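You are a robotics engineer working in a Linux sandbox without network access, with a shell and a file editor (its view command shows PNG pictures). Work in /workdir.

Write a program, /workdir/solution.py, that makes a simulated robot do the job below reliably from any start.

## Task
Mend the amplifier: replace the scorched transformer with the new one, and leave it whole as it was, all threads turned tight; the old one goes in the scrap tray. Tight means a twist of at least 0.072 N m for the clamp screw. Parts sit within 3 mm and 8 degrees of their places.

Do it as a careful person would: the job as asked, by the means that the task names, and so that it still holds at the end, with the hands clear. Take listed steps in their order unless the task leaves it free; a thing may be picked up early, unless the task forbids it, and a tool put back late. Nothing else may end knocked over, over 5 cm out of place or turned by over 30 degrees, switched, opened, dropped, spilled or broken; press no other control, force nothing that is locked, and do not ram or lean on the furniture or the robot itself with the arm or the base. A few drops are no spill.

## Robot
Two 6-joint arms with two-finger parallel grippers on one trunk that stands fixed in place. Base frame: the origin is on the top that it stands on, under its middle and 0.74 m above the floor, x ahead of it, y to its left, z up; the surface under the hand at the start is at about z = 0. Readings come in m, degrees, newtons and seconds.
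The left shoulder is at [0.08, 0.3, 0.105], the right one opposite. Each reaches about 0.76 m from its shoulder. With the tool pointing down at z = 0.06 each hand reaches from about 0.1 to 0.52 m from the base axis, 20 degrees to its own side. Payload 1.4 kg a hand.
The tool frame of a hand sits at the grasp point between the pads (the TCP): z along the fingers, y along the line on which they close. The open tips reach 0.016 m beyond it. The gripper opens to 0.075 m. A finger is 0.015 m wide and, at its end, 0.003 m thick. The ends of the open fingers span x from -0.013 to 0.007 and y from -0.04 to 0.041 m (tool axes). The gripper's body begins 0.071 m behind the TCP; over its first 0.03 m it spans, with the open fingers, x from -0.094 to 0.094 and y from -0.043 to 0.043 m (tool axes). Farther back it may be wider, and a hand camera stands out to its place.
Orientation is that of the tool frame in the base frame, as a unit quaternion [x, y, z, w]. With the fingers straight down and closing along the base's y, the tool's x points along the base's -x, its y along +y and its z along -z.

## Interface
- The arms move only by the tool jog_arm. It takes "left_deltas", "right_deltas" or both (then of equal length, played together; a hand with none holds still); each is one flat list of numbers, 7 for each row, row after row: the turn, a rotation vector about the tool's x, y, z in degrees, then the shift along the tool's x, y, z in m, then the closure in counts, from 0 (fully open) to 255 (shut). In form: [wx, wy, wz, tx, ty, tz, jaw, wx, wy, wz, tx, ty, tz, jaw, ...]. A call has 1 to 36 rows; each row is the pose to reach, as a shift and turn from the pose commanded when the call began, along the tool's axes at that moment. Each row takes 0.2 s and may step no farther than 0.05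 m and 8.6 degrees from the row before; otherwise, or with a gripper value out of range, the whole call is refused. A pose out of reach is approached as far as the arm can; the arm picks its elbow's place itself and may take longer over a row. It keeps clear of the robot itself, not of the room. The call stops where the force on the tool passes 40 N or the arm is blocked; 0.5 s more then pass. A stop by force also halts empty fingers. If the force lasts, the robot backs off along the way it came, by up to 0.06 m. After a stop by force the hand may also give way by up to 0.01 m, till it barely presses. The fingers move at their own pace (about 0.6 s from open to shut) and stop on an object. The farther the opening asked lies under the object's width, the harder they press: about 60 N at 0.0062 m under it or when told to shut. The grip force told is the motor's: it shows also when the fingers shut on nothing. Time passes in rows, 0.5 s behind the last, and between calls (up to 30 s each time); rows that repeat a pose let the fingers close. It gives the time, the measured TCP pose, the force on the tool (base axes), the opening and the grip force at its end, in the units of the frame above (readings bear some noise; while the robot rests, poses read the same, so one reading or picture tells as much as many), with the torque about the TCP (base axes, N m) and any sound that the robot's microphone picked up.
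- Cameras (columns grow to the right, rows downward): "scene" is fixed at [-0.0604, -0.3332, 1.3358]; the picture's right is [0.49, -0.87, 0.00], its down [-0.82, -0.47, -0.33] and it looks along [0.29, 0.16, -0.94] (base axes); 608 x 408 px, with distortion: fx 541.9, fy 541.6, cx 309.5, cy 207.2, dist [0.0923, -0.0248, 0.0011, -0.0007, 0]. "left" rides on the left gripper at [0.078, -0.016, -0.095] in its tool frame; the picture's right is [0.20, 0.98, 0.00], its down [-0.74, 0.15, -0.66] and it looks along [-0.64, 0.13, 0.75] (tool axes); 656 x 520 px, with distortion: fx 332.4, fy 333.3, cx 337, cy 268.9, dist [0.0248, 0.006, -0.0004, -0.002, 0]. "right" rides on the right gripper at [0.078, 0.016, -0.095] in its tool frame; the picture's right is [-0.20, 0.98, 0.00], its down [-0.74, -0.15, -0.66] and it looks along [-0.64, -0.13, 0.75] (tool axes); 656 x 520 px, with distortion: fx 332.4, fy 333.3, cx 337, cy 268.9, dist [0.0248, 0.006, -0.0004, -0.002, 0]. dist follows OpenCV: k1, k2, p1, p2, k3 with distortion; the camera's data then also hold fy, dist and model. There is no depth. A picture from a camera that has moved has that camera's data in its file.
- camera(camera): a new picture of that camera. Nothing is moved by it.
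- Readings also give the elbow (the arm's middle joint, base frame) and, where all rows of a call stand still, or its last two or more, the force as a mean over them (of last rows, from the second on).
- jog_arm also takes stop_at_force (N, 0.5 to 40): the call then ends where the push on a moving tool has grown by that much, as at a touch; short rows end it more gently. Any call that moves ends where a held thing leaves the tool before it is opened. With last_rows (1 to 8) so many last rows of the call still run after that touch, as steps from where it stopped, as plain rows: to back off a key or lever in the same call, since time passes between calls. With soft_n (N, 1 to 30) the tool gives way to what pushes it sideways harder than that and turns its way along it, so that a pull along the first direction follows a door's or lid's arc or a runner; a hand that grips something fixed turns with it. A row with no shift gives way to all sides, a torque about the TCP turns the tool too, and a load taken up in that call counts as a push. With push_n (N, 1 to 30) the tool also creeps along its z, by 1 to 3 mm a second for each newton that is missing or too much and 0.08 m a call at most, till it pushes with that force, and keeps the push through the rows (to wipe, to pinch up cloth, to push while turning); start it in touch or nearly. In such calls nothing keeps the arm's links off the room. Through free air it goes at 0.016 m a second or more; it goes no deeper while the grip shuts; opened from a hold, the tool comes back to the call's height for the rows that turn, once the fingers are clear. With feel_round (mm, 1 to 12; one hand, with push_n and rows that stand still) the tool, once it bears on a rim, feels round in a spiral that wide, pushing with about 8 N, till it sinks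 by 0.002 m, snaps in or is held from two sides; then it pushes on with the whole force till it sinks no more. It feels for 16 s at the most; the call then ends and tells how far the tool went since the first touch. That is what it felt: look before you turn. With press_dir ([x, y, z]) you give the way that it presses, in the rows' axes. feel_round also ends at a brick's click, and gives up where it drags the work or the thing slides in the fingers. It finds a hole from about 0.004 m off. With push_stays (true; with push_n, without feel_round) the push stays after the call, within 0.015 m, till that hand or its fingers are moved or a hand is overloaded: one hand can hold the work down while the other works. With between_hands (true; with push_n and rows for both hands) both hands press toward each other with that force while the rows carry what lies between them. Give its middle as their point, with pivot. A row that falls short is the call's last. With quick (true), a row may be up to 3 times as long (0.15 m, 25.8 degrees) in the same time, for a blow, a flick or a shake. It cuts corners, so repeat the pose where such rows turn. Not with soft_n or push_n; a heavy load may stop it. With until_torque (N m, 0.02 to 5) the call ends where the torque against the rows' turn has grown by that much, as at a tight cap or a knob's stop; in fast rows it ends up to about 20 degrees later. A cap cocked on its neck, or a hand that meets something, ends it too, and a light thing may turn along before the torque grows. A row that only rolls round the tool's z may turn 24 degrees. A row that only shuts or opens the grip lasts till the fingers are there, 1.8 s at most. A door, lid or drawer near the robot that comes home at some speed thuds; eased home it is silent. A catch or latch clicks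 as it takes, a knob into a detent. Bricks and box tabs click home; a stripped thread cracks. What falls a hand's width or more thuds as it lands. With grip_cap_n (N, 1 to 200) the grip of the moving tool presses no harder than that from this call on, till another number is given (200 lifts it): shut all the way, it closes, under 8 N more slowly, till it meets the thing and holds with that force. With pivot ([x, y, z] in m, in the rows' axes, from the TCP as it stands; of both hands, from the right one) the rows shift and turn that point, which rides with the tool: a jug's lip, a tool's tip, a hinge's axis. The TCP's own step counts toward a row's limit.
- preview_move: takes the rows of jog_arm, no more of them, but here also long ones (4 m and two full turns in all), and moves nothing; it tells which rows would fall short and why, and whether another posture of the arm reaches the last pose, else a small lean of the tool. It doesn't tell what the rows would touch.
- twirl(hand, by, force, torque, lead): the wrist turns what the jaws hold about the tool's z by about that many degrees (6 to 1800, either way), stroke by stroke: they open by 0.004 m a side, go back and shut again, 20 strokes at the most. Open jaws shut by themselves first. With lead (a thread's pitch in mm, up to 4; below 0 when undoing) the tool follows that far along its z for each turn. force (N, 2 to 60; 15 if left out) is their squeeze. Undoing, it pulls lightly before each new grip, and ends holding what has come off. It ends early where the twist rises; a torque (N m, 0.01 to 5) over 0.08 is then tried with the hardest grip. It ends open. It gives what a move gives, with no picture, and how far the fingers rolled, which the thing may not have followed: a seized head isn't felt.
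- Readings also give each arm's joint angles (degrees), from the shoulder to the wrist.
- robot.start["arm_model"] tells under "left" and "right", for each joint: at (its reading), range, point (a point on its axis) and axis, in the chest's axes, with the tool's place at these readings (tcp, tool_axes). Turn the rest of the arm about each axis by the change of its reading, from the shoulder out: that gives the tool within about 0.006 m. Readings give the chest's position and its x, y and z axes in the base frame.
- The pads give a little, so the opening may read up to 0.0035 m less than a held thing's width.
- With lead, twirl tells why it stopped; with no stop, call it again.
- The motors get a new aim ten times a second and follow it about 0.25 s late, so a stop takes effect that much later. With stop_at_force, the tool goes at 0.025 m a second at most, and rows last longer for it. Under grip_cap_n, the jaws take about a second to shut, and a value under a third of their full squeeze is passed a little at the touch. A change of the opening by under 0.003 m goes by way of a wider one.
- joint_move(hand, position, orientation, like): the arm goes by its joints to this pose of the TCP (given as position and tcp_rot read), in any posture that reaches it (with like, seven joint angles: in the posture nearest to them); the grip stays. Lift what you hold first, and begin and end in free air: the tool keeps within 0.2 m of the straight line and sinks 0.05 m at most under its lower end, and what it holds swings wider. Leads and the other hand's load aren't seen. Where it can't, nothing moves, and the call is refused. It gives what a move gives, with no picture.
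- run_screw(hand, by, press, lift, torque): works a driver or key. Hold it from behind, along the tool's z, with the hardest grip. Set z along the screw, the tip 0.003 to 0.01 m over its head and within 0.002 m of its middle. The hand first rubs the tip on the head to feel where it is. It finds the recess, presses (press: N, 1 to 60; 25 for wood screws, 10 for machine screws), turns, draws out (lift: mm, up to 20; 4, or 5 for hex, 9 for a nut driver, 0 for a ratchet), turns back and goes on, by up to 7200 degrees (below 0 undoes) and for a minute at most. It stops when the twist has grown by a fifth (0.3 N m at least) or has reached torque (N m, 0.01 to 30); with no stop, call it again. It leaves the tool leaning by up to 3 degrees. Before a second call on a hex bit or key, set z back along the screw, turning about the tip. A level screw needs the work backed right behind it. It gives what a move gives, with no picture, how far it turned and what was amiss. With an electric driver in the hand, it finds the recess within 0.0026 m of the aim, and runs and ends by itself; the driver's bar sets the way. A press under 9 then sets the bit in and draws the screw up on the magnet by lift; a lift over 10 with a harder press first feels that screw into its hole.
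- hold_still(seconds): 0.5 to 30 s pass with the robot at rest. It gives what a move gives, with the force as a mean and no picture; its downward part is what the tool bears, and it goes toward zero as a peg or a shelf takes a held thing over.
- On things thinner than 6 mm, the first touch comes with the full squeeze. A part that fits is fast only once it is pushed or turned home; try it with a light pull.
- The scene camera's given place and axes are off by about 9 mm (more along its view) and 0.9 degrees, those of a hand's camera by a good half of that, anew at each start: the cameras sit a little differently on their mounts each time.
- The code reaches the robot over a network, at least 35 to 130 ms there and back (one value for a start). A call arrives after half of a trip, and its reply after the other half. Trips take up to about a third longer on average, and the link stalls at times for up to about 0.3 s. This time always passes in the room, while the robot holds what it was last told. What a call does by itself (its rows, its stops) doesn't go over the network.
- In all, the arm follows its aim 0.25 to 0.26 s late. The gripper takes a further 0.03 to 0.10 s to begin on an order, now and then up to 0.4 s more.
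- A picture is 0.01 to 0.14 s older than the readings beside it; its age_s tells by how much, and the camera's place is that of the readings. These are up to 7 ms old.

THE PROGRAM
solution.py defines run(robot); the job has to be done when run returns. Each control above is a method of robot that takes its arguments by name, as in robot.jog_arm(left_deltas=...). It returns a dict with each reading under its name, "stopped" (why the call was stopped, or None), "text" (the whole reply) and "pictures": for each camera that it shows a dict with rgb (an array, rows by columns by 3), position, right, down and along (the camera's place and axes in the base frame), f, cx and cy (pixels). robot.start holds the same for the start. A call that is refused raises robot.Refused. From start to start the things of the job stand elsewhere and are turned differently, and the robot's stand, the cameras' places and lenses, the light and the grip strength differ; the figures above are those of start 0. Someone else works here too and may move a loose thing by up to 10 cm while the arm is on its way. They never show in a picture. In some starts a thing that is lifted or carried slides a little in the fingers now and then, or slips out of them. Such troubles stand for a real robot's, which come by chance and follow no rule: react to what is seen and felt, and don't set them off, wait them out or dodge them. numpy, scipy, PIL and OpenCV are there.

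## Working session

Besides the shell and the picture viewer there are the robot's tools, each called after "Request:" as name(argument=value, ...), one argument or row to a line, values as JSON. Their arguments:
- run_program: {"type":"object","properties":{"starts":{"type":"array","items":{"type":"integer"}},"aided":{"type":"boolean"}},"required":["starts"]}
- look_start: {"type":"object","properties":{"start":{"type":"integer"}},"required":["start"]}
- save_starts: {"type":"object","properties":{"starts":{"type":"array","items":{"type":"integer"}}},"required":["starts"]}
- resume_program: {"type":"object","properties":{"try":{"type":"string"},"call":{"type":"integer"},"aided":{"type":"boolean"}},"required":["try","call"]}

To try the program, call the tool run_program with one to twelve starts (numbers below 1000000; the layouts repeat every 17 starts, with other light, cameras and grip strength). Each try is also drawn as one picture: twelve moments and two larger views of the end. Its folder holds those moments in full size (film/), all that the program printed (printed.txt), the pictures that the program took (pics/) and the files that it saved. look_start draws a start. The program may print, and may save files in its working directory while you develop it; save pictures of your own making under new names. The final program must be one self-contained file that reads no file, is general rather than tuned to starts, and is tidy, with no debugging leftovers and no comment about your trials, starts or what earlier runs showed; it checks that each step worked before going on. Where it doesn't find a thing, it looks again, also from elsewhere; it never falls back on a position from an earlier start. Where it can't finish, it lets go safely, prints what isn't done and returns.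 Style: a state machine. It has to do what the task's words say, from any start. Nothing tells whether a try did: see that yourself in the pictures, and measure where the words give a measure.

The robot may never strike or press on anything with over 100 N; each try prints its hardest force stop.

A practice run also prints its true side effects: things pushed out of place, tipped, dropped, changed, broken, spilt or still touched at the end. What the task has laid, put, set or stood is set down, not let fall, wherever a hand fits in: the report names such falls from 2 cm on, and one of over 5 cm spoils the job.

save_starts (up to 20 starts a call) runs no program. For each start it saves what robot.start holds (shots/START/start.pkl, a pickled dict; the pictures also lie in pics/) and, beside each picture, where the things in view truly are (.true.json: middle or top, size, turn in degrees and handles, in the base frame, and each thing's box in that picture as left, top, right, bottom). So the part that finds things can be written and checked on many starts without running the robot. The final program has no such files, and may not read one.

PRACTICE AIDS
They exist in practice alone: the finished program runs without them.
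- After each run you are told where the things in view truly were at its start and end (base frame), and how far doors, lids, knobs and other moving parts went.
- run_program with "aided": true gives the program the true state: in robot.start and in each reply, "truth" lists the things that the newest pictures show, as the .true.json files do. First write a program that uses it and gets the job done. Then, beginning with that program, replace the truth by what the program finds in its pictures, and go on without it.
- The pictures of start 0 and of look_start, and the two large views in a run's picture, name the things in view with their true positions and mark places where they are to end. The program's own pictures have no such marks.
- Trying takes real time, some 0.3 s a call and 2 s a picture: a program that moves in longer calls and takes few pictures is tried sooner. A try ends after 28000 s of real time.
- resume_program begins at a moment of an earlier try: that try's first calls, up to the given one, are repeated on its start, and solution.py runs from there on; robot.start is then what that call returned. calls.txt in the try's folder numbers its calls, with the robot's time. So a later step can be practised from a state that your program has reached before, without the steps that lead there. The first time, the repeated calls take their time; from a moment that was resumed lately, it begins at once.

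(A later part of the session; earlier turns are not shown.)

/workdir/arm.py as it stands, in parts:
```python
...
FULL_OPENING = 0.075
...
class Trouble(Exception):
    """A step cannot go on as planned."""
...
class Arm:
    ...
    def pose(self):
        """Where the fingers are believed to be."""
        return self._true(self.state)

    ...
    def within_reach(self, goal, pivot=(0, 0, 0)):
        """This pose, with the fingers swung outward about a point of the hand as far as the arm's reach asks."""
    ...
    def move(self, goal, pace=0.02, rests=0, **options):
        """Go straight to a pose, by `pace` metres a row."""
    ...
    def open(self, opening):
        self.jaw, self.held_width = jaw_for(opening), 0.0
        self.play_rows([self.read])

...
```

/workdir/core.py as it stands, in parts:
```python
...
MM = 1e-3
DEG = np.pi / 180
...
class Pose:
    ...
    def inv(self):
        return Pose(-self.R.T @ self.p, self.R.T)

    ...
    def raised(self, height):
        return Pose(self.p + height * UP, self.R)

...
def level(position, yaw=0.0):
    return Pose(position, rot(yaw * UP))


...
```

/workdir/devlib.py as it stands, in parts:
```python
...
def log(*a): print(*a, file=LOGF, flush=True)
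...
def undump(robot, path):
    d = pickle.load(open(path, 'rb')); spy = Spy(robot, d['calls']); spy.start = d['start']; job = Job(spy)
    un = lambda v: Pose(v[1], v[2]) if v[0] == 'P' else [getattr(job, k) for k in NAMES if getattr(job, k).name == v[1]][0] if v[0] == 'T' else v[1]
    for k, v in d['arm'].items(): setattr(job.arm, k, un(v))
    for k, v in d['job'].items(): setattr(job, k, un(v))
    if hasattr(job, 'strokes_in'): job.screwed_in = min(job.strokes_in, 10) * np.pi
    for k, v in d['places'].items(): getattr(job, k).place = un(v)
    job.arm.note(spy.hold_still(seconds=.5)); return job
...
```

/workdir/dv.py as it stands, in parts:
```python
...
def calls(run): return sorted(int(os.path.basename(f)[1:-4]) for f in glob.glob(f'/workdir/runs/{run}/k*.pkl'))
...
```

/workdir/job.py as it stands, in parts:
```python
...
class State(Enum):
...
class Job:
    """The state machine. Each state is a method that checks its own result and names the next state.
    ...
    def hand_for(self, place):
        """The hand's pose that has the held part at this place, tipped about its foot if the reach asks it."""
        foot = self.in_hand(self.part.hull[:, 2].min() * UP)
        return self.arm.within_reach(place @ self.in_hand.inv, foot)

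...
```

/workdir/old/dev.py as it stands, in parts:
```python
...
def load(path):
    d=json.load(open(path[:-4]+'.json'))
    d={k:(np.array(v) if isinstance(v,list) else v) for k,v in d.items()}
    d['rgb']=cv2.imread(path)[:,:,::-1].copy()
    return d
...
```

```bash
cd /workdir && cat > t8.py <<'E'
from dv import *
for d in sorted(sum([glob.glob('runs/'+a+'_*') for a in sys.argv[1:]],[])):
    run=os.path.basename(d); last={}; ev=[]
    for c in calls(run):
        k=pickle.load(open(f'{d}/k{c:03d}.pkl','rb'))
        for t in k['truth'] or []:
            if 'centre' not in t or 'plug' in t['name']: continue
            n=t['name']; p=np.array(t['centre'])
            if n in last and np.linalg.norm(p-last[n][0])>.012 and not (k['held']==n or last[n][1]==n) and n!='clamp screw': ev.append((c,n,((p-last[n][0])*1e3).round()))
            last[n]=(p,k['held'])
    if ev: print(run,ev)
E
python t8.py 023 024 031
```

```text
023_start17 [(5, 'folded blue t-shirt', array([  7.,   3., -20.])), (25, 'folded blue t-shirt', array([-7., -3., 20.])), (132, 'folded blue t-shirt', array([  7.,   3., -20.])), (139, 'folded blue t-shirt', array([-7., -3., 20.])), (139, 'folded blue t-shirt', array([  7.,   3., -20.])), (145, 'folded blue t-shirt', array([-7., -3., 20.])), (145, 'folded blue t-shirt', array([  7.,   3., -20.])), (147, 'folded blue t-shirt', array([-7., -3., 20.])), (147, 'folded blue t-shirt', array([  7.,   3., -20.])), (149, 'folded blue t-shirt', array([-7., -3., 20.])), (149, 'folded blue t-shirt', array([  7.,   3., -20.])), (152, 'folded blue t-shirt', array([-7., -3., 20.])), (152, 'folded blue t-shirt', array([  7.,   3., -20.])), (170, 'folded blue t-shirt', array([-7., -3., 20.])), (178, 'folded blue t-shirt', array([  7.,   3., -20.])), (180, 'folded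 blue t-shirt', array([-7., -3., 20.])), (180, 'folded blue t-shirt', array([  7.,   3., -20.])), (182, 'folded blue t-shirt', array([-7., -3., 20.])), (182, 'folded blue t-shirt', array([  7.,   3., -20.])), (185, 'folded blue t-shirt', array([-7., -3., 20.])), (185, 'folded blue t-shirt', array([  7.,   3., -20.])), (189, 'folded blue t-shirt', array([-7., -3., 20.])), (193, 'folded blue t-shirt', array([  7.,   3., -20.])), (195, 'folded blue t-shirt', array([-7., -3., 20.]))]
023_start19 [(5, 'folded blue t-shirt', array([  7.,   3., -20.])), (123, 'folded blue t-shirt', array([-7., -3., 20.])), (133, 'folded blue t-shirt', array([  7.,   3., -20.])), (140, 'folded blue t-shirt', array([-7., -3., 20.])), (146, 'folded blue t-shirt', array([  7.,   3., -20.])), (148, 'folded blue t-shirt', array([-7., -3., 20.])), (148, 'folded blue t-shirt', array([  7.,   3., -20.])), (150, 'folded blue t-shirt', array([-7., -3., 20.])), (150, 'folded blue t-shirt', array([  7.,   3., -20.])), (153, 'folded blue t-shirt', array([-7., -3., 20.])), (153, 'folded blue t-shirt', array([  7.,   3., -20.])), (171, 'folded blue t-shirt', array([-7., -3., 20.]))]
023_start20 [(341, 'folded blue t-shirt', array([  7.,   3., -20.])), (343, 'folded blue t-shirt', array([-7., -3., 20.])), (343, 'folded blue t-shirt', array([  7.,   3., -20.]))]
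023_start25 [(5, 'folded blue t-shirt', array([  7.,   3., -20.])), (7, 'folded blue t-shirt', array([-7., -3., 20.])), (120, 'folded blue t-shirt', array([  7.,   3., -20.])), (122, 'folded blue t-shirt', array([-7., -3., 20.])), (122, 'folded blue t-shirt', array([  7.,   3., -20.])), (124, 'folded blue t-shirt', array([-7., -3., 20.])), (124, 'folded blue t-shirt', array([  7.,   3., -20.])), (127, 'folded blue t-shirt', array([-7., -3., 20.])), (127, 'folded blue t-shirt', array([  7.,   3., -20.])), (130, 'folded blue t-shirt', array([-7., -3., 20.])), (130, 'folded blue t-shirt', array([  7.,   3., -20.])), (133, 'folded blue t-shirt', array([-7., -3., 20.])), (137, 'folded blue t-shirt', array([  7.,   3., -20.])), (139, 'folded blue t-shirt', array([-7., -3., 20.])), (139, 'folded blue t-shirt', array([  7.,   3., -20.])), (143, 'folded blue t-shirt', array([-7., -3., 20.])), (143, 'folded blue t-shirt', array([  7.,   3., -20.])), (145, 'folded blue t-shirt', array([-7., -3., 20.])), (145, 'folded blue t-shirt', array([  7.,   3., -20.])), (147, 'folded blue t-shirt', array([-7., -3., 20.])), (147, 'folded blue t-shirt', array([  7.,   3., -20.])), (149, 'folded blue t-shirt', array([-7., -3., 20.])), (149, 'folded blue t-shirt', array([  7.,   3., -20.])), (152, 'folded blue t-shirt', array([-7., -3., 20.])), (152, 'folded blue t-shirt', array([  7.,   3., -20.])), (155, 'folded blue t-shirt', array([-7., -3., 20.]))]
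024_start22 [(5, 'folded blue t-shirt', array([  7.,   3., -20.])), (11, 'folded blue t-shirt', array([-7., -3., 20.])), (121, 'folded blue t-shirt', array([  7.,   3., -20.])), (131, 'folded blue t-shirt', array([-7., -3., 20.])), (131, 'folded blue t-shirt', array([  7.,   3., -20.])), (134, 'folded blue t-shirt', array([-7., -3., 20.])), (138, 'folded blue t-shirt', array([  7.,   3., -20.])), (140, 'folded blue t-shirt', array([-7., -3., 20.])), (140, 'folded blue t-shirt', array([  7.,   3., -20.])), (144, 'folded blue t-shirt', array([-7., -3., 20.])), (144, 'folded blue t-shirt', array([  7.,   3., -20.])), (146, 'folded blue t-shirt', array([-7., -3., 20.])), (146, 'folded blue t-shirt', array([  7.,   3., -20.])), (148, 'folded blue t-shirt', array([-7., -3., 20.])), (148, 'folded blue t-shirt', array([  7.,   3., -20.])), (151, 'folded blue t-shirt', array([-7., -3., 20.])), (151, 'folded blue t-shirt', array([  7.,   3., -20.])), (167, 'folded blue t-shirt', array([-7., -3., 20.])), (167, 'folded blue t-shirt', array([  7.,   3., -20.])), (169, 'folded blue t-shirt', array([-7., -3., 20.])), (169, 'folded blue t-shirt', array([  7.,   3., -20.])), (171, 'folded blue t-shirt', array([-7., -3., 20.])), (171, 'folded blue t-shirt', array([  7.,   3., -20.])), (173, 'folded blue t-shirt', array([-7., -3., 20.])), (173, 'folded blue t-shirt', array([  7.,   3., -20.])), (175, 'folded blue t-shirt', array([-7., -3., 20.])), (175, 'folded blue t-shirt', array([  7.,   3., -20.])), (177, 'folded blue t-shirt', array([-7., -3., 20.])), (177, 'folded blue t-shirt', array([  7.,   3., -20.])), (180, 'folded blue t-shirt', array([-7., -3., 20.])), (180, 'folded blue t-shirt', array([  7.,   3., -20.])), (184, 'folded blue t-shirt', array([-7., -3., 20.])), (184, 'folded blue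 t-shirt', array([  7.,   3., -20.])), (208, 'folded blue t-shirt', array([-7., -3., 20.]))]
024_start23 [(5, 'folded blue t-shirt', array([  7.,   3., -20.])), (9, 'folded blue t-shirt', array([-7., -3., 20.])), (9, 'folded blue t-shirt', array([  7.,   3., -20.])), (17, 'folded blue t-shirt', array([-7., -3., 20.])), (17, 'folded blue t-shirt', array([  7.,   3., -20.])), (125, 'folded blue t-shirt', array([-7., -3., 20.])), (125, 'folded blue t-shirt', array([  7.,   3., -20.])), (135, 'folded blue t-shirt', array([-7., -3., 20.])), (135, 'folded blue t-shirt', array([  7.,   3., -20.])), (138, 'folded blue t-shirt', array([-7., -3., 20.])), (138, 'folded blue t-shirt', array([  7.,   3., -20.])), (140, 'folded blue t-shirt', array([-7., -3., 20.])), (140, 'folded blue t-shirt', array([  7.,   3., -20.])), (142, 'folded blue t-shirt', array([-7., -3., 20.])), (142, 'folded blue t-shirt', array([  7.,   3., -20.])), (144, 'folded blue t-shirt', array([-7., -3., 20.])), (144, 'folded blue t-shirt', array([  7.,   3., -20.])), (148, 'folded blue t-shirt', array([-7., -3., 20.])), (148, 'folded blue t-shirt', array([  7.,   3., -20.])), (150, 'folded blue t-shirt', array([-7., -3., 20.])), (150, 'folded blue t-shirt', array([  7.,   3., -20.])), (152, 'folded blue t-shirt', array([-7., -3., 20.])), (152, 'folded blue t-shirt', array([  7.,   3., -20.])), (155, 'folded blue t-shirt', array([-7., -3., 20.])), (155, 'folded blue t-shirt', array([  7.,   3., -20.])), (186, 'folded blue t-shirt', array([-7., -3., 20.])), (186, 'folded blue t-shirt', array([  7.,   3., -20.]))]
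024_start24 [(129, 'folded blue t-shirt', array([  7.,   3., -20.])), (142, 'folded blue t-shirt', array([-7., -3., 20.])), (142, 'folded blue t-shirt', array([  7.,   3., -20.])), (144, 'folded blue t-shirt', array([-7., -3., 20.])), (144, 'folded blue t-shirt', array([  7.,   3., -20.])), (146, 'folded blue t-shirt', array([-7., -3., 20.])), (146, 'folded blue t-shirt', array([  7.,   3., -20.])), (148, 'folded blue t-shirt', array([-7., -3., 20.])), (148, 'folded blue t-shirt', array([  7.,   3., -20.])), (151, 'folded blue t-shirt', array([-7., -3., 20.])), (151, 'folded blue t-shirt', array([  7.,   3., -20.])), (188, 'folded blue t-shirt', array([-7., -3., 20.]))]
024_start25 [(5, 'folded blue t-shirt', array([  7.,   3., -20.])), (7, 'folded blue t-shirt', array([-7., -3., 20.])), (118, 'folded blue t-shirt', array([  7.,   3., -20.])), (120, 'folded blue t-shirt', array([-7., -3., 20.])), (120, 'folded blue t-shirt', array([  7.,   3., -20.])), (122, 'folded blue t-shirt', array([-7., -3., 20.])), (122, 'folded blue t-shirt', array([  7.,   3., -20.])), (125, 'folded blue t-shirt', array([-7., -3., 20.])), (125, 'folded blue t-shirt', array([  7.,   3., -20.])), (128, 'folded blue t-shirt', array([-7., -3., 20.])), (128, 'folded blue t-shirt', array([  7.,   3., -20.])), (131, 'folded blue t-shirt', array([-7., -3., 20.])), (135, 'folded blue t-shirt', array([  7.,   3., -20.])), (137, 'folded blue t-shirt', array([-7., -3., 20.])), (137, 'folded blue t-shirt', array([  7.,   3., -20.])), (141, 'folded blue t-shirt', array([-7., -3., 20.])), (141, 'folded blue t-shirt', array([  7.,   3., -20.])), (143, 'folded blue t-shirt', array([-7., -3., 20.])), (143, 'folded blue t-shirt', array([  7.,   3., -20.])), (145, 'folded blue t-shirt', array([-7., -3., 20.])), (145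, 'folded blue t-shirt', array([  7.,   3., -20.])), (148, 'folded blue t-shirt', array([-7., -3., 20.])), (148, 'folded blue t-shirt', array([  7.,   3., -20.])), (151, 'folded blue t-shirt', array([-7., -3., 20.])), (179, 'folded blue t-shirt', array([  7.,   3., -20.])), (181, 'folded blue t-shirt', array([-7., -3., 20.])), (181, 'folded blue t-shirt', array([  7.,   3., -20.])), (183, 'folded blue t-shirt', array([-7., -3., 20.])), (183, 'folded blue t-shirt', array([  7.,   3., -20.])), (185, 'folded blue t-shirt', array([-7., -3., 20.])), (185, 'folded blue t-shirt', array([  7.,   3., -20.])), (189, 'folded blue t-shirt', array([-7., -3., 20.]))]
024_start27 [(9, 'folded blue t-shirt', array([  7.,   3., -20.])), (17, 'folded blue t-shirt', array([-7., -3., 20.])), (17, 'folded blue t-shirt', array([  7.,   3., -20.])), (18, 'folded blue t-shirt', array([-7., -3., 20.])), (18, 'folded blue t-shirt', array([  7.,   3., -20.])), (21, 'folded blue t-shirt', array([-7., -3., 20.])), (21, 'folded blue t-shirt', array([  7.,   3., -20.])), (23, 'folded blue t-shirt', array([-7., -3., 20.])), (23, 'folded blue t-shirt', array([  7.,   3., -20.])), (27, 'folded blue t-shirt', array([-7., -3., 20.])), (27, 'folded blue t-shirt', array([  7.,   3., -20.])), (120, 'folded blue t-shirt', array([-7., -3., 20.])), (120, 'folded blue t-shirt', array([  7.,   3., -20.])), (122, 'folded blue t-shirt', array([-7., -3., 20.])), (122, 'folded blue t-shirt', array([  7.,   3., -20.])), (124, 'folded blue t-shirt', array([-7., -3., 20.])), (126, 'folded blue t-shirt', array([  7.,   3., -20.])), (128, 'folded blue t-shirt', array([-7., -3., 20.])), (128, 'folded blue t-shirt', array([  7.,   3., -20.])), (131, 'folded blue t-shirt', array([-7., -3., 20.])), (131, 'folded blue t-shirt',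 array([  7.,   3., -20.])), (133, 'folded blue t-shirt', array([-7., -3., 20.])), (133, 'folded blue t-shirt', array([  7.,   3., -20.])), (135, 'folded blue t-shirt', array([-7., -3., 20.])), (135, 'folded blue t-shirt', array([  7.,   3., -20.])), (138, 'folded blue t-shirt', array([-7., -3., 20.])), (138, 'folded blue t-shirt', array([  7.,   3., -20.])), (141, 'folded blue t-shirt', array([-7., -3., 20.])), (141, 'folded blue t-shirt', array([  7.,   3., -20.])), (144, 'folded blue t-shirt', array([-7., -3., 20.])), (148, 'folded blue t-shirt', array([  7.,   3., -20.])), (150, 'folded blue t-shirt', array([-7., -3., 20.])), (150, 'folded blue t-shirt', array([  7.,   3., -20.])), (154, 'folded blue t-shirt', array([-7., -3., 20.])), (154, 'folded blue t-shirt', array([  7.,   3., -20.])), (156, 'folded blue t-shirt', array([-7., -3., 20.])), (156, 'folded blue t-shirt', array([  7.,   3., -20.])), (158, 'folded blue t-shirt', array([-7., -3., 20.])), (158, 'folded blue t-shirt', array([  7.,   3., -20.])), (161, 'folded blue t-shirt', array([-7., -3., 20.])), (161, 'folded blue t-shirt', array([  7.,   3., -20.])), (177, 'folded blue t-shirt', array([-7., -3., 20.])), (179, 'folded blue t-shirt', array([  7.,   3., -20.])), (181, 'folded blue t-shirt', array([-7., -3., 20.])), (181, 'folded blue t-shirt', array([  7.,   3., -20.])), (183, 'folded blue t-shirt', array([-7., -3., 20.])), (183, 'folded blue t-shirt', array([  7.,   3., -20.])), (185, 'folded blue t-shirt', array([-7., -3., 20.])), (185, 'folded blue t-shirt', array([  7.,   3., -20.])), (188, 'folded blue t-shirt', array([-7., -3., 20.])), (192, 'folded blue t-shirt', array([  7.,   3., -20.])), (194, 'folded blue t-shirt', array([-7., -3., 20.])), (194, 'folded blue t-shirt', array([  7.,   3., -20.])),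 (196, 'folded blue t-shirt', array([-7., -3., 20.])), (196, 'folded blue t-shirt', array([  7.,   3., -20.])), (198, 'folded blue t-shirt', array([-7., -3., 20.])), (198, 'folded blue t-shirt', array([  7.,   3., -20.])), (202, 'folded blue t-shirt', array([-7., -3., 20.])), (202, 'folded blue t-shirt', array([  7.,   3., -20.])), (204, 'folded blue t-shirt', array([-7., -3., 20.])), (204, 'folded blue t-shirt', array([  7.,   3., -20.])), (206, 'folded blue t-shirt', array([-7., -3., 20.])), (206, 'folded blue t-shirt', array([  7.,   3., -20.])), (208, 'folded blue t-shirt', array([-7., -3., 20.])), (208, 'folded blue t-shirt', array([  7.,   3., -20.])), (210, 'folded blue t-shirt', array([-7., -3., 20.])), (210, 'folded blue t-shirt', array([  7.,   3., -20.])), (213, 'folded blue t-shirt', array([-7., -3., 20.])), (216, 'folded blue t-shirt', array([  7.,   3., -20.])), (218, 'folded blue t-shirt', array([-7., -3., 20.])), (220, 'folded blue t-shirt', array([  7.,   3., -20.])), (222, 'folded blue t-shirt', array([-7., -3., 20.])), (222, 'folded blue t-shirt', array([  7.,   3., -20.])), (227, 'folded blue t-shirt', array([-7., -3., 20.])), (229, 'folded blue t-shirt', array([  7.,   3., -20.])), (234, 'folded blue t-shirt', array([-7., -3., 20.])), (238, 'folded blue t-shirt', array([  7.,   3., -20.])), (243, 'folded blue t-shirt', array([-7., -3., 20.])), (245, 'folded blue t-shirt', array([  7.,   3., -20.])), (250, 'folded blue t-shirt', array([-7., -3., 20.])), (252, 'folded blue t-shirt', array([  7.,   3., -20.])), (254, 'folded blue t-shirt', array([-7., -3., 20.])), (254, 'folded blue t-shirt', array([  7.,   3., -20.])), (259, 'folded blue t-shirt', array([-7., -3., 20.])), (261, 'folded blue t-shirt', array([  7.,   3., -20.])), (266, 'folded blue t-shirt',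 array([-7., -3., 20.])), (268, 'folded blue t-shirt', array([  7.,   3., -20.])), (270, 'folded blue t-shirt', array([-7., -3., 20.])), (284, 'folded blue t-shirt', array([  7.,   3., -20.])), (289, 'folded blue t-shirt', array([-7., -3., 20.])), (291, 'folded blue t-shirt', array([  7.,   3., -20.])), (296, 'folded blue t-shirt', array([-7., -3., 20.])), (298, 'folded blue t-shirt', array([  7.,   3., -20.])), (303, 'folded blue t-shirt', array([-7., -3., 20.])), (305, 'folded blue t-shirt', array([  7.,   3., -20.])), (310, 'folded blue t-shirt', array([-7., -3., 20.])), (310, 'folded blue t-shirt', array([  7.,   3., -20.])), (312, 'folded blue t-shirt', array([-7., -3., 20.])), (312, 'folded blue t-shirt', array([  7.,   3., -20.]))]
< truncated lines 10-16 >
...[-7., -3., 20.])), (128, 'folded blue t-shirt', array([  7.,   3., -20.])), (131, 'folded blue t-shirt', array([-7., -3., 20.])), (135, 'folded blue t-shirt', array([  7.,   3., -20.])), (137, 'folded blue t-shirt', array([-7., -3., 20.])), (137, 'folded blue t-shirt', array([  7.,   3., -20.])), (141, 'folded blue t-shirt', array([-7., -3., 20.])), (141, 'folded blue t-shirt', array([  7.,   3., -20.])), (143, 'folded blue t-shirt', array([-7., -3., 20.])), (143, 'folded blue t-shirt', array([  7.,   3., -20.])), (145, 'folded blue t-shirt', array([-7., -3., 20.])), (145, 'folded blue t-shirt', array([  7.,   3., -20.])), (148, 'folded blue t-shirt', array([-7., -3., 20.])), (148, 'folded blue t-shirt', array([  7.,   3., -20.])), (151, 'folded blue t-shirt', array([-7., -3., 20.])), (182, 'folded blue t-shirt', array([  7.,   3., -20.])), (184, 'folded blue t-shirt', array([-7., -3., 20.])), (184, 'folded blue t-shirt', array([  7.,   3., -20.])), (186, 'folded blue t-shirt', array([-7., -3., 20.])), (186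, 'folded blue t-shirt', array([  7.,   3., -20.])), (188, 'folded blue t-shirt', array([-7., -3., 20.])), (188, 'folded blue t-shirt', array([  7.,   3., -20.])), (192, 'folded blue t-shirt', array([-7., -3., 20.]))]
031_start30 [(5, 'folded blue t-shirt', array([  7.,   3., -20.])), (137, 'folded blue t-shirt', array([-7., -3., 20.])), (137, 'folded blue t-shirt', array([  7.,   3., -20.])), (142, 'folded blue t-shirt', array([-7., -3., 20.])), (144, 'folded blue t-shirt', array([  7.,   3., -20.])), (150, 'folded blue t-shirt', array([-7., -3., 20.])), (150, 'folded blue t-shirt', array([  7.,   3., -20.])), (152, 'folded blue t-shirt', array([-7., -3., 20.])), (152, 'folded blue t-shirt', array([  7.,   3., -20.])), (154, 'folded blue t-shirt', array([-7., -3., 20.])), (154, 'folded blue t-shirt', array([  7.,   3., -20.])), (156, 'folded blue t-shirt', array([-7., -3., 20.])), (156, 'folded blue t-shirt', array([  7.,   3., -20.])), (159, 'folded blue t-shirt', array([-7., -3., 20.])), (159, 'folded blue t-shirt', array([  7.,   3., -20.]))]
031_start32 [(5, 'folded blue t-shirt', array([  7.,   3., -20.])), (144, 'folded blue t-shirt', array([-7., -3., 20.])), (159, 'folded blue t-shirt', array([  7.,   3., -20.])), (161, 'folded blue t-shirt', array([-7., -3., 20.])), (161, 'folded blue t-shirt', array([  7.,   3., -20.])), (163, 'folded blue t-shirt', array([-7., -3., 20.])), (163, 'folded blue t-shirt', array([  7.,   3., -20.])), (166, 'folded blue t-shirt', array([-7., -3., 20.])), (166, 'folded blue t-shirt', array([  7.,   3., -20.])), (329, 'folded blue t-shirt', array([-7., -3., 20.]))]
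031_start34 [(5, 'folded blue t-shirt', array([  7.,   3., -20.])), (9, 'folded blue t-shirt', array([-7., -3., 20.])), (9, 'folded blue t-shirt', array([  7.,   3., -20.])), (11, 'folded blue t-shirt', array([-7., -3., 20.])), (142, 'folded blue t-shirt', array([  7.,   3., -20.])), (145, 'folded blue t-shirt', array([-7., -3., 20.])), (149, 'folded blue t-shirt', array([  7.,   3., -20.])), (151, 'folded blue t-shirt', array([-7., -3., 20.])), (151, 'folded blue t-shirt', array([  7.,   3., -20.])), (155, 'folded blue t-shirt', array([-7., -3., 20.])), (155, 'folded blue t-shirt', array([  7.,   3., -20.])), (157, 'folded blue t-shirt', array([-7., -3., 20.])), (157, 'folded blue t-shirt', array([  7.,   3., -20.])), (159, 'folded blue t-shirt', array([-7., -3., 20.])), (159, 'folded blue t-shirt', array([  7.,   3., -20.])), (161, 'folded blue t-shirt', array([-7., -3., 20.])), (161, 'folded blue t-shirt', array([  7.,   3., -20.])), (164, 'folded blue t-shirt', array([-7., -3., 20.])), (164, 'folded blue t-shirt', array([  7.,   3., -20.])), (167, 'folded blue t-shirt', array([-7., -3., 20.])), (216, 'folded blue t-shirt', array([  7.,   3., -20.])), (219, 'folded blue t-shirt', array([-7., -3., 20.]))]
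031_start36 [(5, 'folded blue t-shirt', array([  7.,   3., -20.])), (9, 'folded blue t-shirt', array([-7., -3., 20.])), (9, 'folded blue t-shirt', array([  7.,   3., -20.])), (134, 'folded blue t-shirt', array([-7., -3., 20.])), (134, 'folded blue t-shirt', array([  7.,   3., -20.])), (141, 'folded blue t-shirt', array([-7., -3., 20.])), (147, 'folded blue t-shirt', array([  7.,   3., -20.])), (149, 'folded blue t-shirt', array([-7., -3., 20.])), (149, 'folded blue t-shirt', array([  7.,   3., -20.])), (151, 'folded blue t-shirt', array([-7., -3., 20.])), (151, 'folded blue t-shirt', array([  7.,   3., -20.])), (154, 'folded blue t-shirt', array([-7., -3., 20.])), (154, 'folded blue t-shirt', array([  7.,   3., -20.])), (211, 'folded blue t-shirt', array([-7., -3., 20.])), (211, 'folded blue t-shirt', array([  7.,   3., -20.])), (213, 'folded blue t-shirt', array([-7., -3., 20.])), (213, 'folded blue t-shirt', array([  7.,   3., -20.])), (218, 'folded blue t-shirt', array([-7., -3., 20.])), (218, 'folded blue t-shirt', array([  7.,   3., -20.])), (220, 'folded blue t-shirt', array([-7., -3., 20.])), (220, 'folded blue t-shirt', array([  7.,   3., -20.])), (222, 'folded blue t-shirt', array([-7., -3., 20.])), (222, 'folded blue t-shirt', array([  7.,   3., -20.])), (227, 'folded blue t-shirt', array([-7., -3., 20.])), (227, 'folded blue t-shirt', array([  7.,   3., -20.])), (229, 'folded blue t-shirt', array([-7., -3., 20.])), (229, 'folded blue t-shirt', array([  7.,   3., -20.])), (231, 'folded blue t-shirt', array([-7., -3., 20.])), (231, 'folded blue t-shirt', array([  7.,   3., -20.])), (236, 'folded blue t-shirt', array([-7., -3., 20.])), (236, 'folded blue t-shirt', array([  7.,   3., -20.])), (238, 'folded blue t-shirt', array([-7., -3., 20.])), (238, 'folded blue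 t-shirt', array([  7.,   3., -20.])), (243, 'folded blue t-shirt', array([-7., -3., 20.])), (243, 'folded blue t-shirt', array([  7.,   3., -20.])), (245, 'folded blue t-shirt', array([-7., -3., 20.])), (245, 'folded blue t-shirt', array([  7.,   3., -20.])), (250, 'folded blue t-shirt', array([-7., -3., 20.])), (250, 'folded blue t-shirt', array([  7.,   3., -20.])), (252, 'folded blue t-shirt', array([-7., -3., 20.])), (252, 'folded blue t-shirt', array([  7.,   3., -20.])), (257, 'folded blue t-shirt', array([-7., -3., 20.])), (257, 'folded blue t-shirt', array([  7.,   3., -20.])), (259, 'folded blue t-shirt', array([-7., -3., 20.])), (259, 'folded blue t-shirt', array([  7.,   3., -20.])), (264, 'folded blue t-shirt', array([-7., -3., 20.])), (264, 'folded blue t-shirt', array([  7.,   3., -20.])), (266, 'folded blue t-shirt', array([-7., -3., 20.])), (266, 'folded blue t-shirt', array([  7.,   3., -20.])), (271, 'folded blue t-shirt', array([-7., -3., 20.])), (271, 'folded blue t-shirt', array([  7.,   3., -20.])), (273, 'folded blue t-shirt', array([-7., -3., 20.])), (273, 'folded blue t-shirt', array([  7.,   3., -20.])), (275, 'folded blue t-shirt', array([-7., -3., 20.])), (275, 'folded blue t-shirt', array([  7.,   3., -20.])), (280, 'folded blue t-shirt', array([-7., -3., 20.])), (280, 'folded blue t-shirt', array([  7.,   3., -20.])), (282, 'folded blue t-shirt', array([-7., -3., 20.])), (282, 'folded blue t-shirt', array([  7.,   3., -20.])), (284, 'folded blue t-shirt', array([-7., -3., 20.])), (284, 'folded blue t-shirt', array([  7.,   3., -20.])), (289, 'folded blue t-shirt', array([-7., -3., 20.])), (289, 'folded blue t-shirt', array([  7.,   3., -20.])), (291, 'folded blue t-shirt', array([-7., -3., 20.])), (291, 'folded blue t-shirt', array([  7.,   3.,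 -20.])), (296, 'folded blue t-shirt', array([-7., -3., 20.])), (296, 'folded blue t-shirt', array([  7.,   3., -20.])), (298, 'folded blue t-shirt', array([-7., -3., 20.])), (298, 'folded blue t-shirt', array([  7.,   3., -20.]))]
031_start37 [(11, 'folded blue t-shirt', array([  7.,   3., -20.])), (111, 'folded blue t-shirt', array([-7., -3., 20.])), (111, 'folded blue t-shirt', array([  7.,   3., -20.])), (113, 'folded blue t-shirt', array([-7., -3., 20.])), (113, 'folded blue t-shirt', array([  7.,   3., -20.])), (122, 'folded blue t-shirt', array([-7., -3., 20.])), (122, 'folded blue t-shirt', array([  7.,   3., -20.])), (124, 'folded blue t-shirt', array([-7., -3., 20.])), (124, 'folded blue t-shirt', array([  7.,   3., -20.])), (129, 'folded blue t-shirt', array([-7., -3., 20.])), (129, 'folded blue t-shirt', array([  7.,   3., -20.])), (132, 'folded blue t-shirt', array([-7., -3., 20.])), (186, 'folded blue t-shirt', array([  7.,   3., -20.])), (188, 'folded blue t-shirt', array([-7., -3., 20.])), (188, 'folded blue t-shirt', array([  7.,   3., -20.])), (206, 'folded blue t-shirt', array([-7., -3., 20.])), (206, 'folded blue t-shirt', array([  7.,   3., -20.])), (315, 'folded blue t-shirt', array([-7., -3., 20.])), (315, 'folded blue t-shirt', array([  7.,   3., -20.])), (317, 'folded blue t-shirt', array([-7., -3., 20.])), (317, 'folded blue t-shirt', array([  7.,   3., -20.]))]
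031_start39 [(118, 'folded blue t-shirt', array([  7.,   3., -20.])), (128, 'folded blue t-shirt', array([-7., -3., 20.])), (128, 'folded blue t-shirt', array([  7.,   3., -20.])), (131, 'folded blue t-shirt', array([-7., -3., 20.])), (135, 'folded blue t-shirt', array([  7.,   3., -20.])), (137, 'folded blue t-shirt', array([-7., -3., 20.])), (137, 'folded blue t-shirt', array([  7.,   3., -20.])), (141, 'folded blue t-shirt', array([-7., -3., 20.])), (141, 'folded blue t-shirt', array([  7.,   3., -20.])), (143, 'folded blue t-shirt', array([-7., -3., 20.])), (143, 'folded blue t-shirt', array([  7.,   3., -20.])), (145, 'folded blue t-shirt', array([-7., -3., 20.])), (145, 'folded blue t-shirt', array([  7.,   3., -20.])), (148, 'folded blue t-shirt', array([-7., -3., 20.])), (148, 'folded blue t-shirt', array([  7.,   3., -20.])), (164, 'folded blue t-shirt', array([-7., -3., 20.])), (164, 'folded blue t-shirt', array([  7.,   3., -20.])), (166, 'folded blue t-shirt', array([-7., -3., 20.])), (166, 'folded blue t-shirt', array([  7.,   3., -20.])), (168, 'folded blue t-shirt', array([-7., -3., 20.])), (168, 'folded blue t-shirt', array([  7.,   3., -20.])), (170, 'folded blue t-shirt', array([-7., -3., 20.])), (170, 'folded blue t-shirt', array([  7.,   3., -20.])), (172, 'folded blue t-shirt', array([-7., -3., 20.])), (172, 'folded blue t-shirt', array([  7.,   3., -20.])), (174, 'folded blue t-shirt', array([-7., -3., 20.])), (174, 'folded blue t-shirt', array([  7.,   3., -20.])), (178, 'folded blue t-shirt', array([-7., -3., 20.])), (178, 'folded blue t-shirt', array([  7.,   3., -20.])), (182, 'folded blue t-shirt', array([-7., -3., 20.])), (182, 'folded blue t-shirt', array([  7.,   3., -20.])), (205, 'folded blue t-shirt', array([-7., -3., 20.]))]
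031_start40 [(5, 'folded blue t-shirt', array([  7.,   3., -20.])), (9, 'folded blue t-shirt', array([-7., -3., 20.])), (9, 'folded blue t-shirt', array([  7.,   3., -20.])), (11, 'folded blue t-shirt', array([-7., -3., 20.])), (11, 'folded blue t-shirt', array([  7.,   3., -20.])), (13, 'folded blue t-shirt', array([-7., -3., 20.])), (128, 'folded blue t-shirt', array([  7.,   3., -20.])), (130, 'folded blue t-shirt', array([-7., -3., 20.])), (130, 'folded blue t-shirt', array([  7.,   3., -20.])), (132, 'folded blue t-shirt', array([-7., -3., 20.])), (132, 'folded blue t-shirt', array([  7.,   3., -20.])), (135, 'folded blue t-shirt', array([-7., -3., 20.])), (135, 'folded blue t-shirt', array([  7.,   3., -20.])), (138, 'folded blue t-shirt', array([-7., -3., 20.])), (138, 'folded blue t-shirt', array([  7.,   3., -20.])), (141, 'folded blue t-shirt', array([-7., -3., 20.])), (145, 'folded blue t-shirt', array([  7.,   3., -20.])), (147, 'folded blue t-shirt', array([-7., -3., 20.])), (147, 'folded blue t-shirt', array([  7.,   3., -20.])), (151, 'folded blue t-shirt', array([-7., -3., 20.])), (151, 'folded blue t-shirt', array([  7.,   3., -20.])), (153, 'folded blue t-shirt', array([-7., -3., 20.])), (153, 'folded blue t-shirt', array([  7.,   3., -20.])), (155, 'folded blue t-shirt', array([-7., -3., 20.])), (155, 'folded blue t-shirt', array([  7.,   3., -20.])), (158, 'folded blue t-shirt', array([-7., -3., 20.])), (158, 'folded blue t-shirt', array([  7.,   3., -20.])), (174, 'folded blue t-shirt', array([-7., -3., 20.])), (192, 'folded blue t-shirt', array([  7.,   3., -20.])), (194, 'folded blue t-shirt', array([-7., -3., 20.])), (194, 'folded blue t-shirt', array([  7.,   3., -20.])), (196, 'folded blue t-shirt', array([-7., -3., 20.])), (196, 'folded blue t-shirt',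 array([  7.,   3., -20.])), (198, 'folded blue t-shirt', array([-7., -3., 20.])), (198, 'folded blue t-shirt', array([  7.,   3., -20.])), (202, 'folded blue t-shirt', array([-7., -3., 20.]))]
031_start42 [(5, 'folded blue t-shirt', array([  7.,   3., -20.])), (9, 'folded blue t-shirt', array([-7., -3., 20.])), (120, 'folded blue t-shirt', array([  7.,   3., -20.])), (122, 'folded blue t-shirt', array([-7., -3., 20.])), (122, 'folded blue t-shirt', array([  7.,   3., -20.])), (124, 'folded blue t-shirt', array([-7., -3., 20.])), (124, 'folded blue t-shirt', array([  7.,   3., -20.])), (127, 'folded blue t-shirt', array([-7., -3., 20.])), (127, 'folded blue t-shirt', array([  7.,   3., -20.])), (130, 'folded blue t-shirt', array([-7., -3., 20.])), (130, 'folded blue t-shirt', array([  7.,   3., -20.])), (133, 'folded blue t-shirt', array([-7., -3., 20.])), (137, 'folded blue t-shirt', array([  7.,   3., -20.])), (139, 'folded blue t-shirt', array([-7., -3., 20.])), (139, 'folded blue t-shirt', array([  7.,   3., -20.])), (143, 'folded blue t-shirt', array([-7., -3., 20.])), (143, 'folded blue t-shirt', array([  7.,   3., -20.])), (145, 'folded blue t-shirt', array([-7., -3., 20.])), (145, 'folded blue t-shirt', array([  7.,   3., -20.])), (147, 'folded blue t-shirt', array([-7., -3., 20.])), (147, 'folded blue t-shirt', array([  7.,   3., -20.])), (150, 'folded blue t-shirt', array([-7., -3., 20.])), (150, 'folded blue t-shirt', array([  7.,   3., -20.])), (204, 'folded blue t-shirt', array([-7., -3., 20.])), (204, 'folded blue t-shirt', array([  7.,   3., -20.])), (206, 'folded blue t-shirt', array([-7., -3., 20.])), (206, 'folded blue t-shirt', array([  7.,   3., -20.])), (208, 'folded blue t-shirt', array([-7., -3., 20.])), (208, 'folded blue t-shirt', array([  7.,   3.,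 -20.])), (216, 'folded blue t-shirt', array([-7., -3., 20.])), (300, 'folded blue t-shirt', array([  7.,   3., -20.])), (302, 'folded blue t-shirt', array([-7., -3., 20.])), (309, 'folded blue t-shirt', array([  7.,   3., -20.])), (311, 'folded blue t-shirt', array([-7., -3., 20.]))]
031_start43 [(147, 'folded blue t-shirt', array([  7.,   3., -20.])), (149, 'folded blue t-shirt', array([-7., -3., 20.])), (149, 'folded blue t-shirt', array([  7.,   3., -20.])), (151, 'folded blue t-shirt', array([-7., -3., 20.])), (151, 'folded blue t-shirt', array([  7.,   3., -20.])), (154, 'folded blue t-shirt', array([-7., -3., 20.])), (154, 'folded blue t-shirt', array([  7.,   3., -20.]))]
```

Request:
resume_program(
  try="031_start42",
  call=226,
  aided=true,
)

```text
start 42: the program ran to its end; ended at 684 s after 337 calls; force stops 0; side effects: none; picture: runs/032_start42/film.png
truly, at the start (base frame, m): amplifier chassis middle [0.283, -0.192, 0.031], turned -74.0 degrees; new transformer middle [0.466, -0.236, 0.015], turned 68.0 degrees; clamp disc middle [0.266, -0.16, 0.053], turned -74.0 degrees; scorched transformer middle [0.269, -0.17, 0.037], turned -74.0 degrees; yellow test lead middle [0.37, 0.27, 0.003]; red test lead middle [0.369, 0.38, 0.003]; yellow plug middle [0.246, 0.297, 0.007], turned -90.0 degrees; red plug middle [0.256, 0.353, 0.007], turned -90.0 degrees; yellow plug middle [0.246, 0.243, 0.007], turned -90.0 degrees; spares board middle [0.373, -0.46, 0.011], turned -88.0 degrees; scrap tray middle [0.35, 0.09, 0.015], turned -107.0 degrees; cross screwdriver middle [0.375, -0.522, 0.024], turned 2.0 degrees; leaflet middle [0.637, -0.193, 0.133], turned -91.0 degrees; yellow polishing cloth middle [0.569,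 0.56, 0.017], its own corners [[0.551, 0.566, 0.001], [0.525, 0.49, 0.001], [0.629, 0.551, 0.001], [0.66, 0.613, 0.001]], 22% lying open; blue test lead middle [0.369, -0.66, 0.003]; drive drum middle [0.08, -0.495, 0.013], turned -86.0 degrees
truly, at the end (base frame, m): amplifier chassis middle [0.283, -0.192, 0.031], turned -74.0 degrees; new transformer middle [0.269, -0.169, 0.037], turned -74.0 degrees; clamp disc middle [0.266, -0.161, 0.053], turned -75.0 degrees; clamp screw middle [0.266, -0.16, 0.052], turned 25.0 degrees; scorched transformer middle [0.329, 0.108, 0.019], turned -109.0 degrees; scrap top [0.35, 0.09, 0.004], turned -107.0 degrees; red test lead middle [0.369, 0.38, 0.003]; red plug middle [0.256, 0.353, 0.007], turned -90.0 degrees; yellow plug middle [0.246, 0.297, 0.007], turned -90.0 degrees; yellow test lead middle [0.37, 0.27, 0.003]; scrap tray middle [0.35, 0.09, 0.015], turned -107.0 degrees; yellow polishing cloth middle [0.569, 0.56, 0.017], its own corners [[0.551, 0.566, 0.001], [0.525, 0.49, 0.001], [0.629, 0.551, 0.001], [0.66, 0.613, 0.001]], 22% lying open; spares board middle [0.373, -0.46, 0.011], turned -88.0 degrees; leaflet middle [0.637, -0.193, 0.133], turned -91.0 degrees; cross screwdriver middle [0.375, -0.522, 0.024], turned 2.0 degrees; drive drum middle [0.08, -0.495, 0.013], turned -86.0 degrees
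```

```bash
cd /workdir && sed -i "s/or 'plug' in t\['name'\]/or 'plug' in t['name'] or 'shirt' in t['name']/; s/print(run,ev)/print(run,str(ev)[:300])/" t8.py && python t8.py 023 024 031 | head -20; grep -E "^STROKE|ROUND|rows 7 " runs/032_start42/log.txt | sed "s/\[('disc'.*screw',//; s/F \[.*\] Tz/Tz/" | tr '\n' ';' | sed 's/ROUND/\nROUND/g' | cut -c1-700
```

```text
STROKE -180 False 180  0.056, -70.0)];STROKE -180 False 360  0.055, 109.0)];STROKE -180 False 540  0.055, -71.0)];STROKE -180 False 720  0.054, 110.0)];STROKE -180 False 899  0.054, -69.0)];STROKE -180 False 1079  0.054, 111.0)];STROKE -180 False 1258  0.053, -69.0)];STROKE -180 False 1437  0.053, 112.0)];STROKE -180 False 1617  0.052, -69.0)];STROKE -180 False 1796  0.052, 112.0)];STROKE -180 True 1837  0.052, 72.0)];STROKE -180 True 1840  0.052, 68.0)];  326 t471 rows 7  Tz 0.2 w 7.3 56.9 ;STROKE -50 True 1889  0.052, 40.0)];
ROUND 0;STROKE -180 True 1891  0.052, 46.0)];STROKE -180 True 1892  0.052, 48.0)];  354 t496 rows 7  Tz 0.28 w 7.4 56.8 ;STROKE -50 True 1941  0.052, 40.0)];
ROUND 1;STROKE -180 True 1942  0.052, 44.0)];STROKE -180 True 1944  0.052, 46.0)];  380 t521 rows 7  Tz 0.24 w 7.3 56.7 ;STROKE -50 True 1992  0.052, 40.0)];
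ROUND 2;STROKE -180 True 1995  0.052, 43.0)];STROKE -180 True 1997  0.052, 48.0)];  412 t549 rows 7  Tz 0.22 w 7.3 56.5 ;STROKE -50 True 2045  0.052, 40.0)];
ROUND 3;STROKE -180 True 2049  0.052, 44.0)];STROKE -180 True 2050  0.052, 47.0)];  440 t574 rows 7  Tz 0.23 w 7.3 57.1 ;STROKE -50 True 2099  0.052, 38.0)];
ROUND 4;STROKE -180 True 2101  0.052, 40.0)];STROKE -180 True 2102  0.052, 43.0)];  466 t599 rows 7  Tz 0.19 w 7.2 57.0 ;STROKE -50 True 2151  0.052, 34.0)];
ROUND 5;STROKE -180 True 2153  0.052, 34.0)];STROKE -180 True 2158  0.052, 34.0)];  494 t625 rows 7  Tz 0.2 w 7.3 57.3 ;STROKE -50 True 2206  0.052, 25.0)];
ROUND 6;STROKE -180 True 2208  0.052, 25.0)];STROKE -180 True 2210  0.052, 25.0)];  526 t653 rows 7  Tz 0.17 w 7.3 57.3 ;STROKE -50 True 2258  0.052, 24.0)];
ROUND 7;STROKE -180 True 2260  0.052, 25.0)];STROKE -180 True 2262  0.052, 26.0)];  560 t682 rows 7  Tz 0.21 w 7.4 57.3 ;STROKE -50 True 2311  0.052, 25.0)];
```

```bash
cd /workdir && grep -B2 "has slipped" runs/0[012]*/log.txt | grep -v "rows 1 " | cut -c1-200 | head -20; cat > exp.py <<'E'
import glob
def dropper(job, part, heights, stop):
    global MOST_VISITS, STOP_AT
    MOST_VISITS, STOP_AT = 12, stop
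    inner = Job.travel; heights = list(heights)
    def travel(self, goal):
        if self.held is part and heights:
            h = heights.pop(0) * MM
            self.arm.move(self.arm.within_reach(self.arm.pose.raised(self.taken_from.p[2] + h - (self.arm.pose @ self.in_hand).p[2])))
            self.arm.open(FULL_OPENING); log('DROP', h)
            raise Trouble('dropped')
        inner(self, goal)
    Job.travel = travel
def resume(robot, run, state):
    call = [l.split()[3] for l in open(f'/workdir/runs/{run}/log.txt') if l.startswith('== ' + state)][0]
    return undump(robot, f'/workdir/runs/{run}/job_{call}.pkl')
def run(robot):
    job = resume(robot, '031_start42', 'LIFT_OLD')
    dropper(job, job.old, (40, 50, 60, 45, 55), 'LIFT_NEW'); job.run(State.LIFT_OLD)
E
sh mk; for r in 42 36 30 43; do grep "==" runs/031_start$r/log.txt | awk '{printf $2" "$4"; "}'; echo; done
```

```text
runs/016_start1/log.txt-== SEAT_NEW call 178 15:41:08
runs/016_start1/log.txt-  179 t262 rows 2  F [ 4.3 -1.1  1.4] Tz 0.05 w 18.4 0.1 stopped in row 2 (right hand): the held thing left the tool; the commanded pose is now the measured one
runs/016_start1/log.txt:!! TROUBLE the load has slipped out of the fingers ['seat_new:910', 'insert:1126', 'travel:1066', 'move:690', 'play_rows:681']
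--
runs/024_start30/log.txt:!! TROUBLE the load has slipped out of the fingers ['lift_disc:927', 'move:744', 'play_rows:732']
SURVEY 0; LOOSEN 22; LIFT_DISC 105; PARK_DISC 117; LIFT_OLD 127; SCRAP_OLD 140; LIFT_NEW 150; SEAT_NEW 163; SEAT_NEW 167; LIFT_NEW 167; SEAT_NEW 183; RETAKE_DISC 200; SEAT_DISC 213; TIGHTEN 226; 
SURVEY 0; LOOSEN 18; LIFT_DISC 107; PARK_DISC 121; LIFT_OLD 131; SCRAP_OLD 144; LIFT_NEW 154; SEAT_NEW 167; RETAKE_DISC 184; SEAT_DISC 195; TIGHTEN 206; 
SURVEY 0; LOOSEN 18; LIFT_DISC 111; PARK_DISC 124; LIFT_OLD 134; SCRAP_OLD 147; LIFT_NEW 159; SEAT_NEW 174; RETAKE_DISC 195; SEAT_DISC 210; TIGHTEN 223; 
SURVEY 0; LOOSEN 20; LIFT_DISC 109; PARK_DISC 121; LIFT_OLD 131; SCRAP_OLD 144; LIFT_NEW 154; SEAT_NEW 167; RETAKE_DISC 184; SEAT_DISC 195; TIGHTEN 210; 
```

Request:
resume_program(
  try="031_start42",
  call=127,
  aided=true,
)

```text
start 42: the program ran to its end; ended at 382 s after 125 calls; force stops 0; side effects: none; picture: runs/033_start42/film.png
truly, at the start (base frame, m): amplifier chassis middle [0.283, -0.192, 0.031], turned -74.0 degrees; new transformer middle [0.466, -0.236, 0.015], turned 68.0 degrees; clamp disc middle [0.266, -0.16, 0.053], turned -74.0 degrees; scorched transformer middle [0.269, -0.17, 0.037], turned -74.0 degrees; yellow test lead middle [0.37, 0.27, 0.003]; red test lead middle [0.369, 0.38, 0.003]; yellow plug middle [0.246, 0.297, 0.007], turned -90.0 degrees; red plug middle [0.256, 0.353, 0.007], turned -90.0 degrees; yellow plug middle [0.246, 0.243, 0.007], turned -90.0 degrees; spares board middle [0.373, -0.46, 0.011], turned -88.0 degrees; scrap tray middle [0.35, 0.09, 0.015], turned -107.0 degrees; cross screwdriver middle [0.375, -0.522, 0.024], turned 2.0 degrees; leaflet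 middle [0.637, -0.193, 0.133], turned -91.0 degrees; yellow polishing cloth middle [0.569, 0.56, 0.017], its own corners [[0.551, 0.566, 0.001], [0.525, 0.49, 0.001], [0.629, 0.551, 0.001], [0.66, 0.613, 0.001]], 22% lying open; blue test lead middle [0.369, -0.66, 0.003]; drive drum middle [0.08, -0.495, 0.013], turned -86.0 degrees
truly, at the end (base frame, m): amplifier chassis middle [0.283, -0.192, 0.031], turned -74.0 degrees; new transformer middle [0.466, -0.236, 0.015], turned 68.0 degrees; clamp disc middle [0.21, -0.113, 0.029], turned -74.0 degrees; scorched transformer middle [0.329, 0.102, 0.019], turned -112.0 degrees; scrap top [0.35, 0.09, 0.004], turned -107.0 degrees; red test lead middle [0.369, 0.38, 0.003]; red plug middle [0.256, 0.353, 0.007], turned -90.0 degrees; yellow plug middle [0.246, 0.297, 0.007], turned -90.0 degrees; yellow test lead middle [0.37, 0.27, 0.003]; spares board middle [0.373, -0.46, 0.011], turned -88.0 degrees; cross screwdriver middle [0.375, -0.522, 0.024], turned 2.0 degrees; yellow polishing cloth middle [0.569, 0.56, 0.017], its own corners [[0.551, 0.566, 0.001], [0.525, 0.49, 0.001], [0.629, 0.551, 0.001], [0.66, 0.613, 0.001]], 22% lying open; leaflet middle [0.637, -0.193, 0.133], turned -91.0 degrees; drive drum middle [0.08, -0.495, 0.013], turned -86.0 degrees; scrap tray middle [0.35, 0.09, 0.015], turned -107.0 degrees; blue plug middle [0.246, -0.633, 0.007], turned -90.0 degrees
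While trying to lay the scorched transformer in the scrap tray: dropped.
While trying to lay the scorched transformer in the scrap tray: dropped.
While trying to lay the scorched transformer in the scrap tray: dropped.
While trying to lay the scorched transformer in the scrap tray: dropped.
While trying to lift the scorched transformer out: the load has slipped out of the fingers.
While trying to lay the scorched transformer in the scrap tray: dropped.
The amplifier is mended.
```

```bash
cd /workdir && cat > ev <<'E'
#!/bin/sh
# events of a run
grep -E "^==|TROUBLE|^DROP|^grasp|SEARCH|^spot|REFUSED|thud|force on" runs/$1/log.txt | sed -E 's/^ L([0-9]+) tip [^]]*\]/L\1/; s/  +/ /g; s/\[ /[/g; s/ call ([0-9]+) .*/ \1/; s/amp [0-9]+\/[0-9]+ \[[^]]*\] \|//' | awk '/^==/{printf "%s ", $0; next} {print}' | cut -c1-${2:-240}
E
chmod +x ev; ./ev 033_start42
```

```text
== LIFT_OLD 128 grasp (165, 21)
== SCRAP_OLD 141 spot [-12. -24. 4. 0. -3.6] 1
DROP 0.04
!! TROUBLE dropped ['scrap_old:965', 'set_down:1186', 'travel:1389']
L146  sco - | SEARCH sco 103/108 [254.9 -163.2 22.5 0.4 -73.9] TRUE [268. -170. 37.] 0 -74.0
== SCRAP_OLD 146 == LIFT_OLD 146 grasp (165, 21)
== SCRAP_OLD 158 spot [-12. -24. 4. 0. -4.] 1
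DROP 0.05
!! TROUBLE dropped ['scrap_old:965', 'set_down:1186', 'travel:1389']
L162  sco - | SEARCH sco 104/107 [255.5 -163. 22.4 0.6 -74.4] TRUE [269. -169. 37.] 0 -74.0
== SCRAP_OLD 162 == LIFT_OLD 162 grasp (165, 21)
== SCRAP_OLD 174 spot [-12. -24. 4. 0. -3.8] 1
DROP 0.06
!! TROUBLE dropped ['scrap_old:965', 'set_down:1186', 'travel:1389']
L178  sco - | SEARCH sco 103/108 [254.8 -163.3 22.5 0.4 -73.6] TRUE [268. -169. 37.] 0 -73.0
== SCRAP_OLD 178 == LIFT_OLD 178 grasp (165, 21)
== SCRAP_OLD 190 spot [-12. -24. 4. 0. -4.] 1
DROP 0.045
!! TROUBLE dropped ['scrap_old:965', 'set_down:1186', 'travel:1389']
L195  sco - | SEARCH sco 105/108 [255.1 -163.6 22.4 0.5 -72.9] TRUE [269. -170. 37.] 0 -73.0
== SCRAP_OLD 195 == LIFT_OLD 195 grasp (165, 21)
!! TROUBLE the load has slipped out of the fingers ['lift_old:958', 'move:759', 'play_rows:747']
L211  sco - | SEARCH sco 100/108 [255.8 -163.6 22.5 0.5 -74. ] TRUE [269. -169. 37.] 0 -74.0
== LIFT_OLD 211 grasp (165, 21)
== SCRAP_OLD 223 spot [-12. -24. 4. 0. -4.4] 1
DROP 0.055
!! TROUBLE dropped ['scrap_old:965', 'set_down:1186', 'travel:1389']
L227  sco - | SEARCH sco 105/108 [254.9 -164.4 22.4 0.6 -73.4] TRUE [268. -170. 37.] 0 -73.0
== SCRAP_OLD 227 == LIFT_OLD 227 grasp (165, 21)
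== SCRAP_OLD 239 spot [-12. -24. 4. 0. -4.5] 1
== LIFT_NEW 249 
```

```bash
cd /workdir && cp exp.py explib.py && sed -i '/^def run(robot):/,$d' explib.py && cat >> explib.py <<'E'
def hop_dropper(job, shares, stop):
    global MOST_VISITS, STOP_AT
    MOST_VISITS, STOP_AT = 30, stop
    inner = Job.travel; shares = list(shares)
    def travel(self, goal):
        if self.held is self.disc and shares:
            f = shares.pop(0); A = self.amplifier.place
            inner(self, self.hand_for(A @ level([-.062 * f, -.042 * f, .05], (A.inv @ self.disc.place).yaw)))
            self.arm.open(FULL_OPENING); self.robot.camera(camera='right')
            T = {t['name']: t for t in self.robot.truth}; c = T.get('amplifier chassis')
            C = level([*c['centre'][:2], 0], c['yaw'] * DEG) @ level([-.035, -.008, 0])
            log('DROP', f, *[(k[6:], C.inv(T[k]['centre']) * 1e3, T[k]['tilt']) for k in ('clamp disc', 'clamp screw') if k in T])
            raise Trouble('dropped')
        inner(self, goal)
    Job.travel = travel
E
cat explib.py > exp.py; cat >> exp.py <<'E'
def run(robot):
    job = resume(robot, '031_start42', 'PARK_DISC')
    hop_dropper(job, (.1, .2, .8, .7, .3, .6, .4, .5), 'LIFT_OLD'); job.run(State.PARK_DISC)
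E
sh mk
```

```text
(no output)
```

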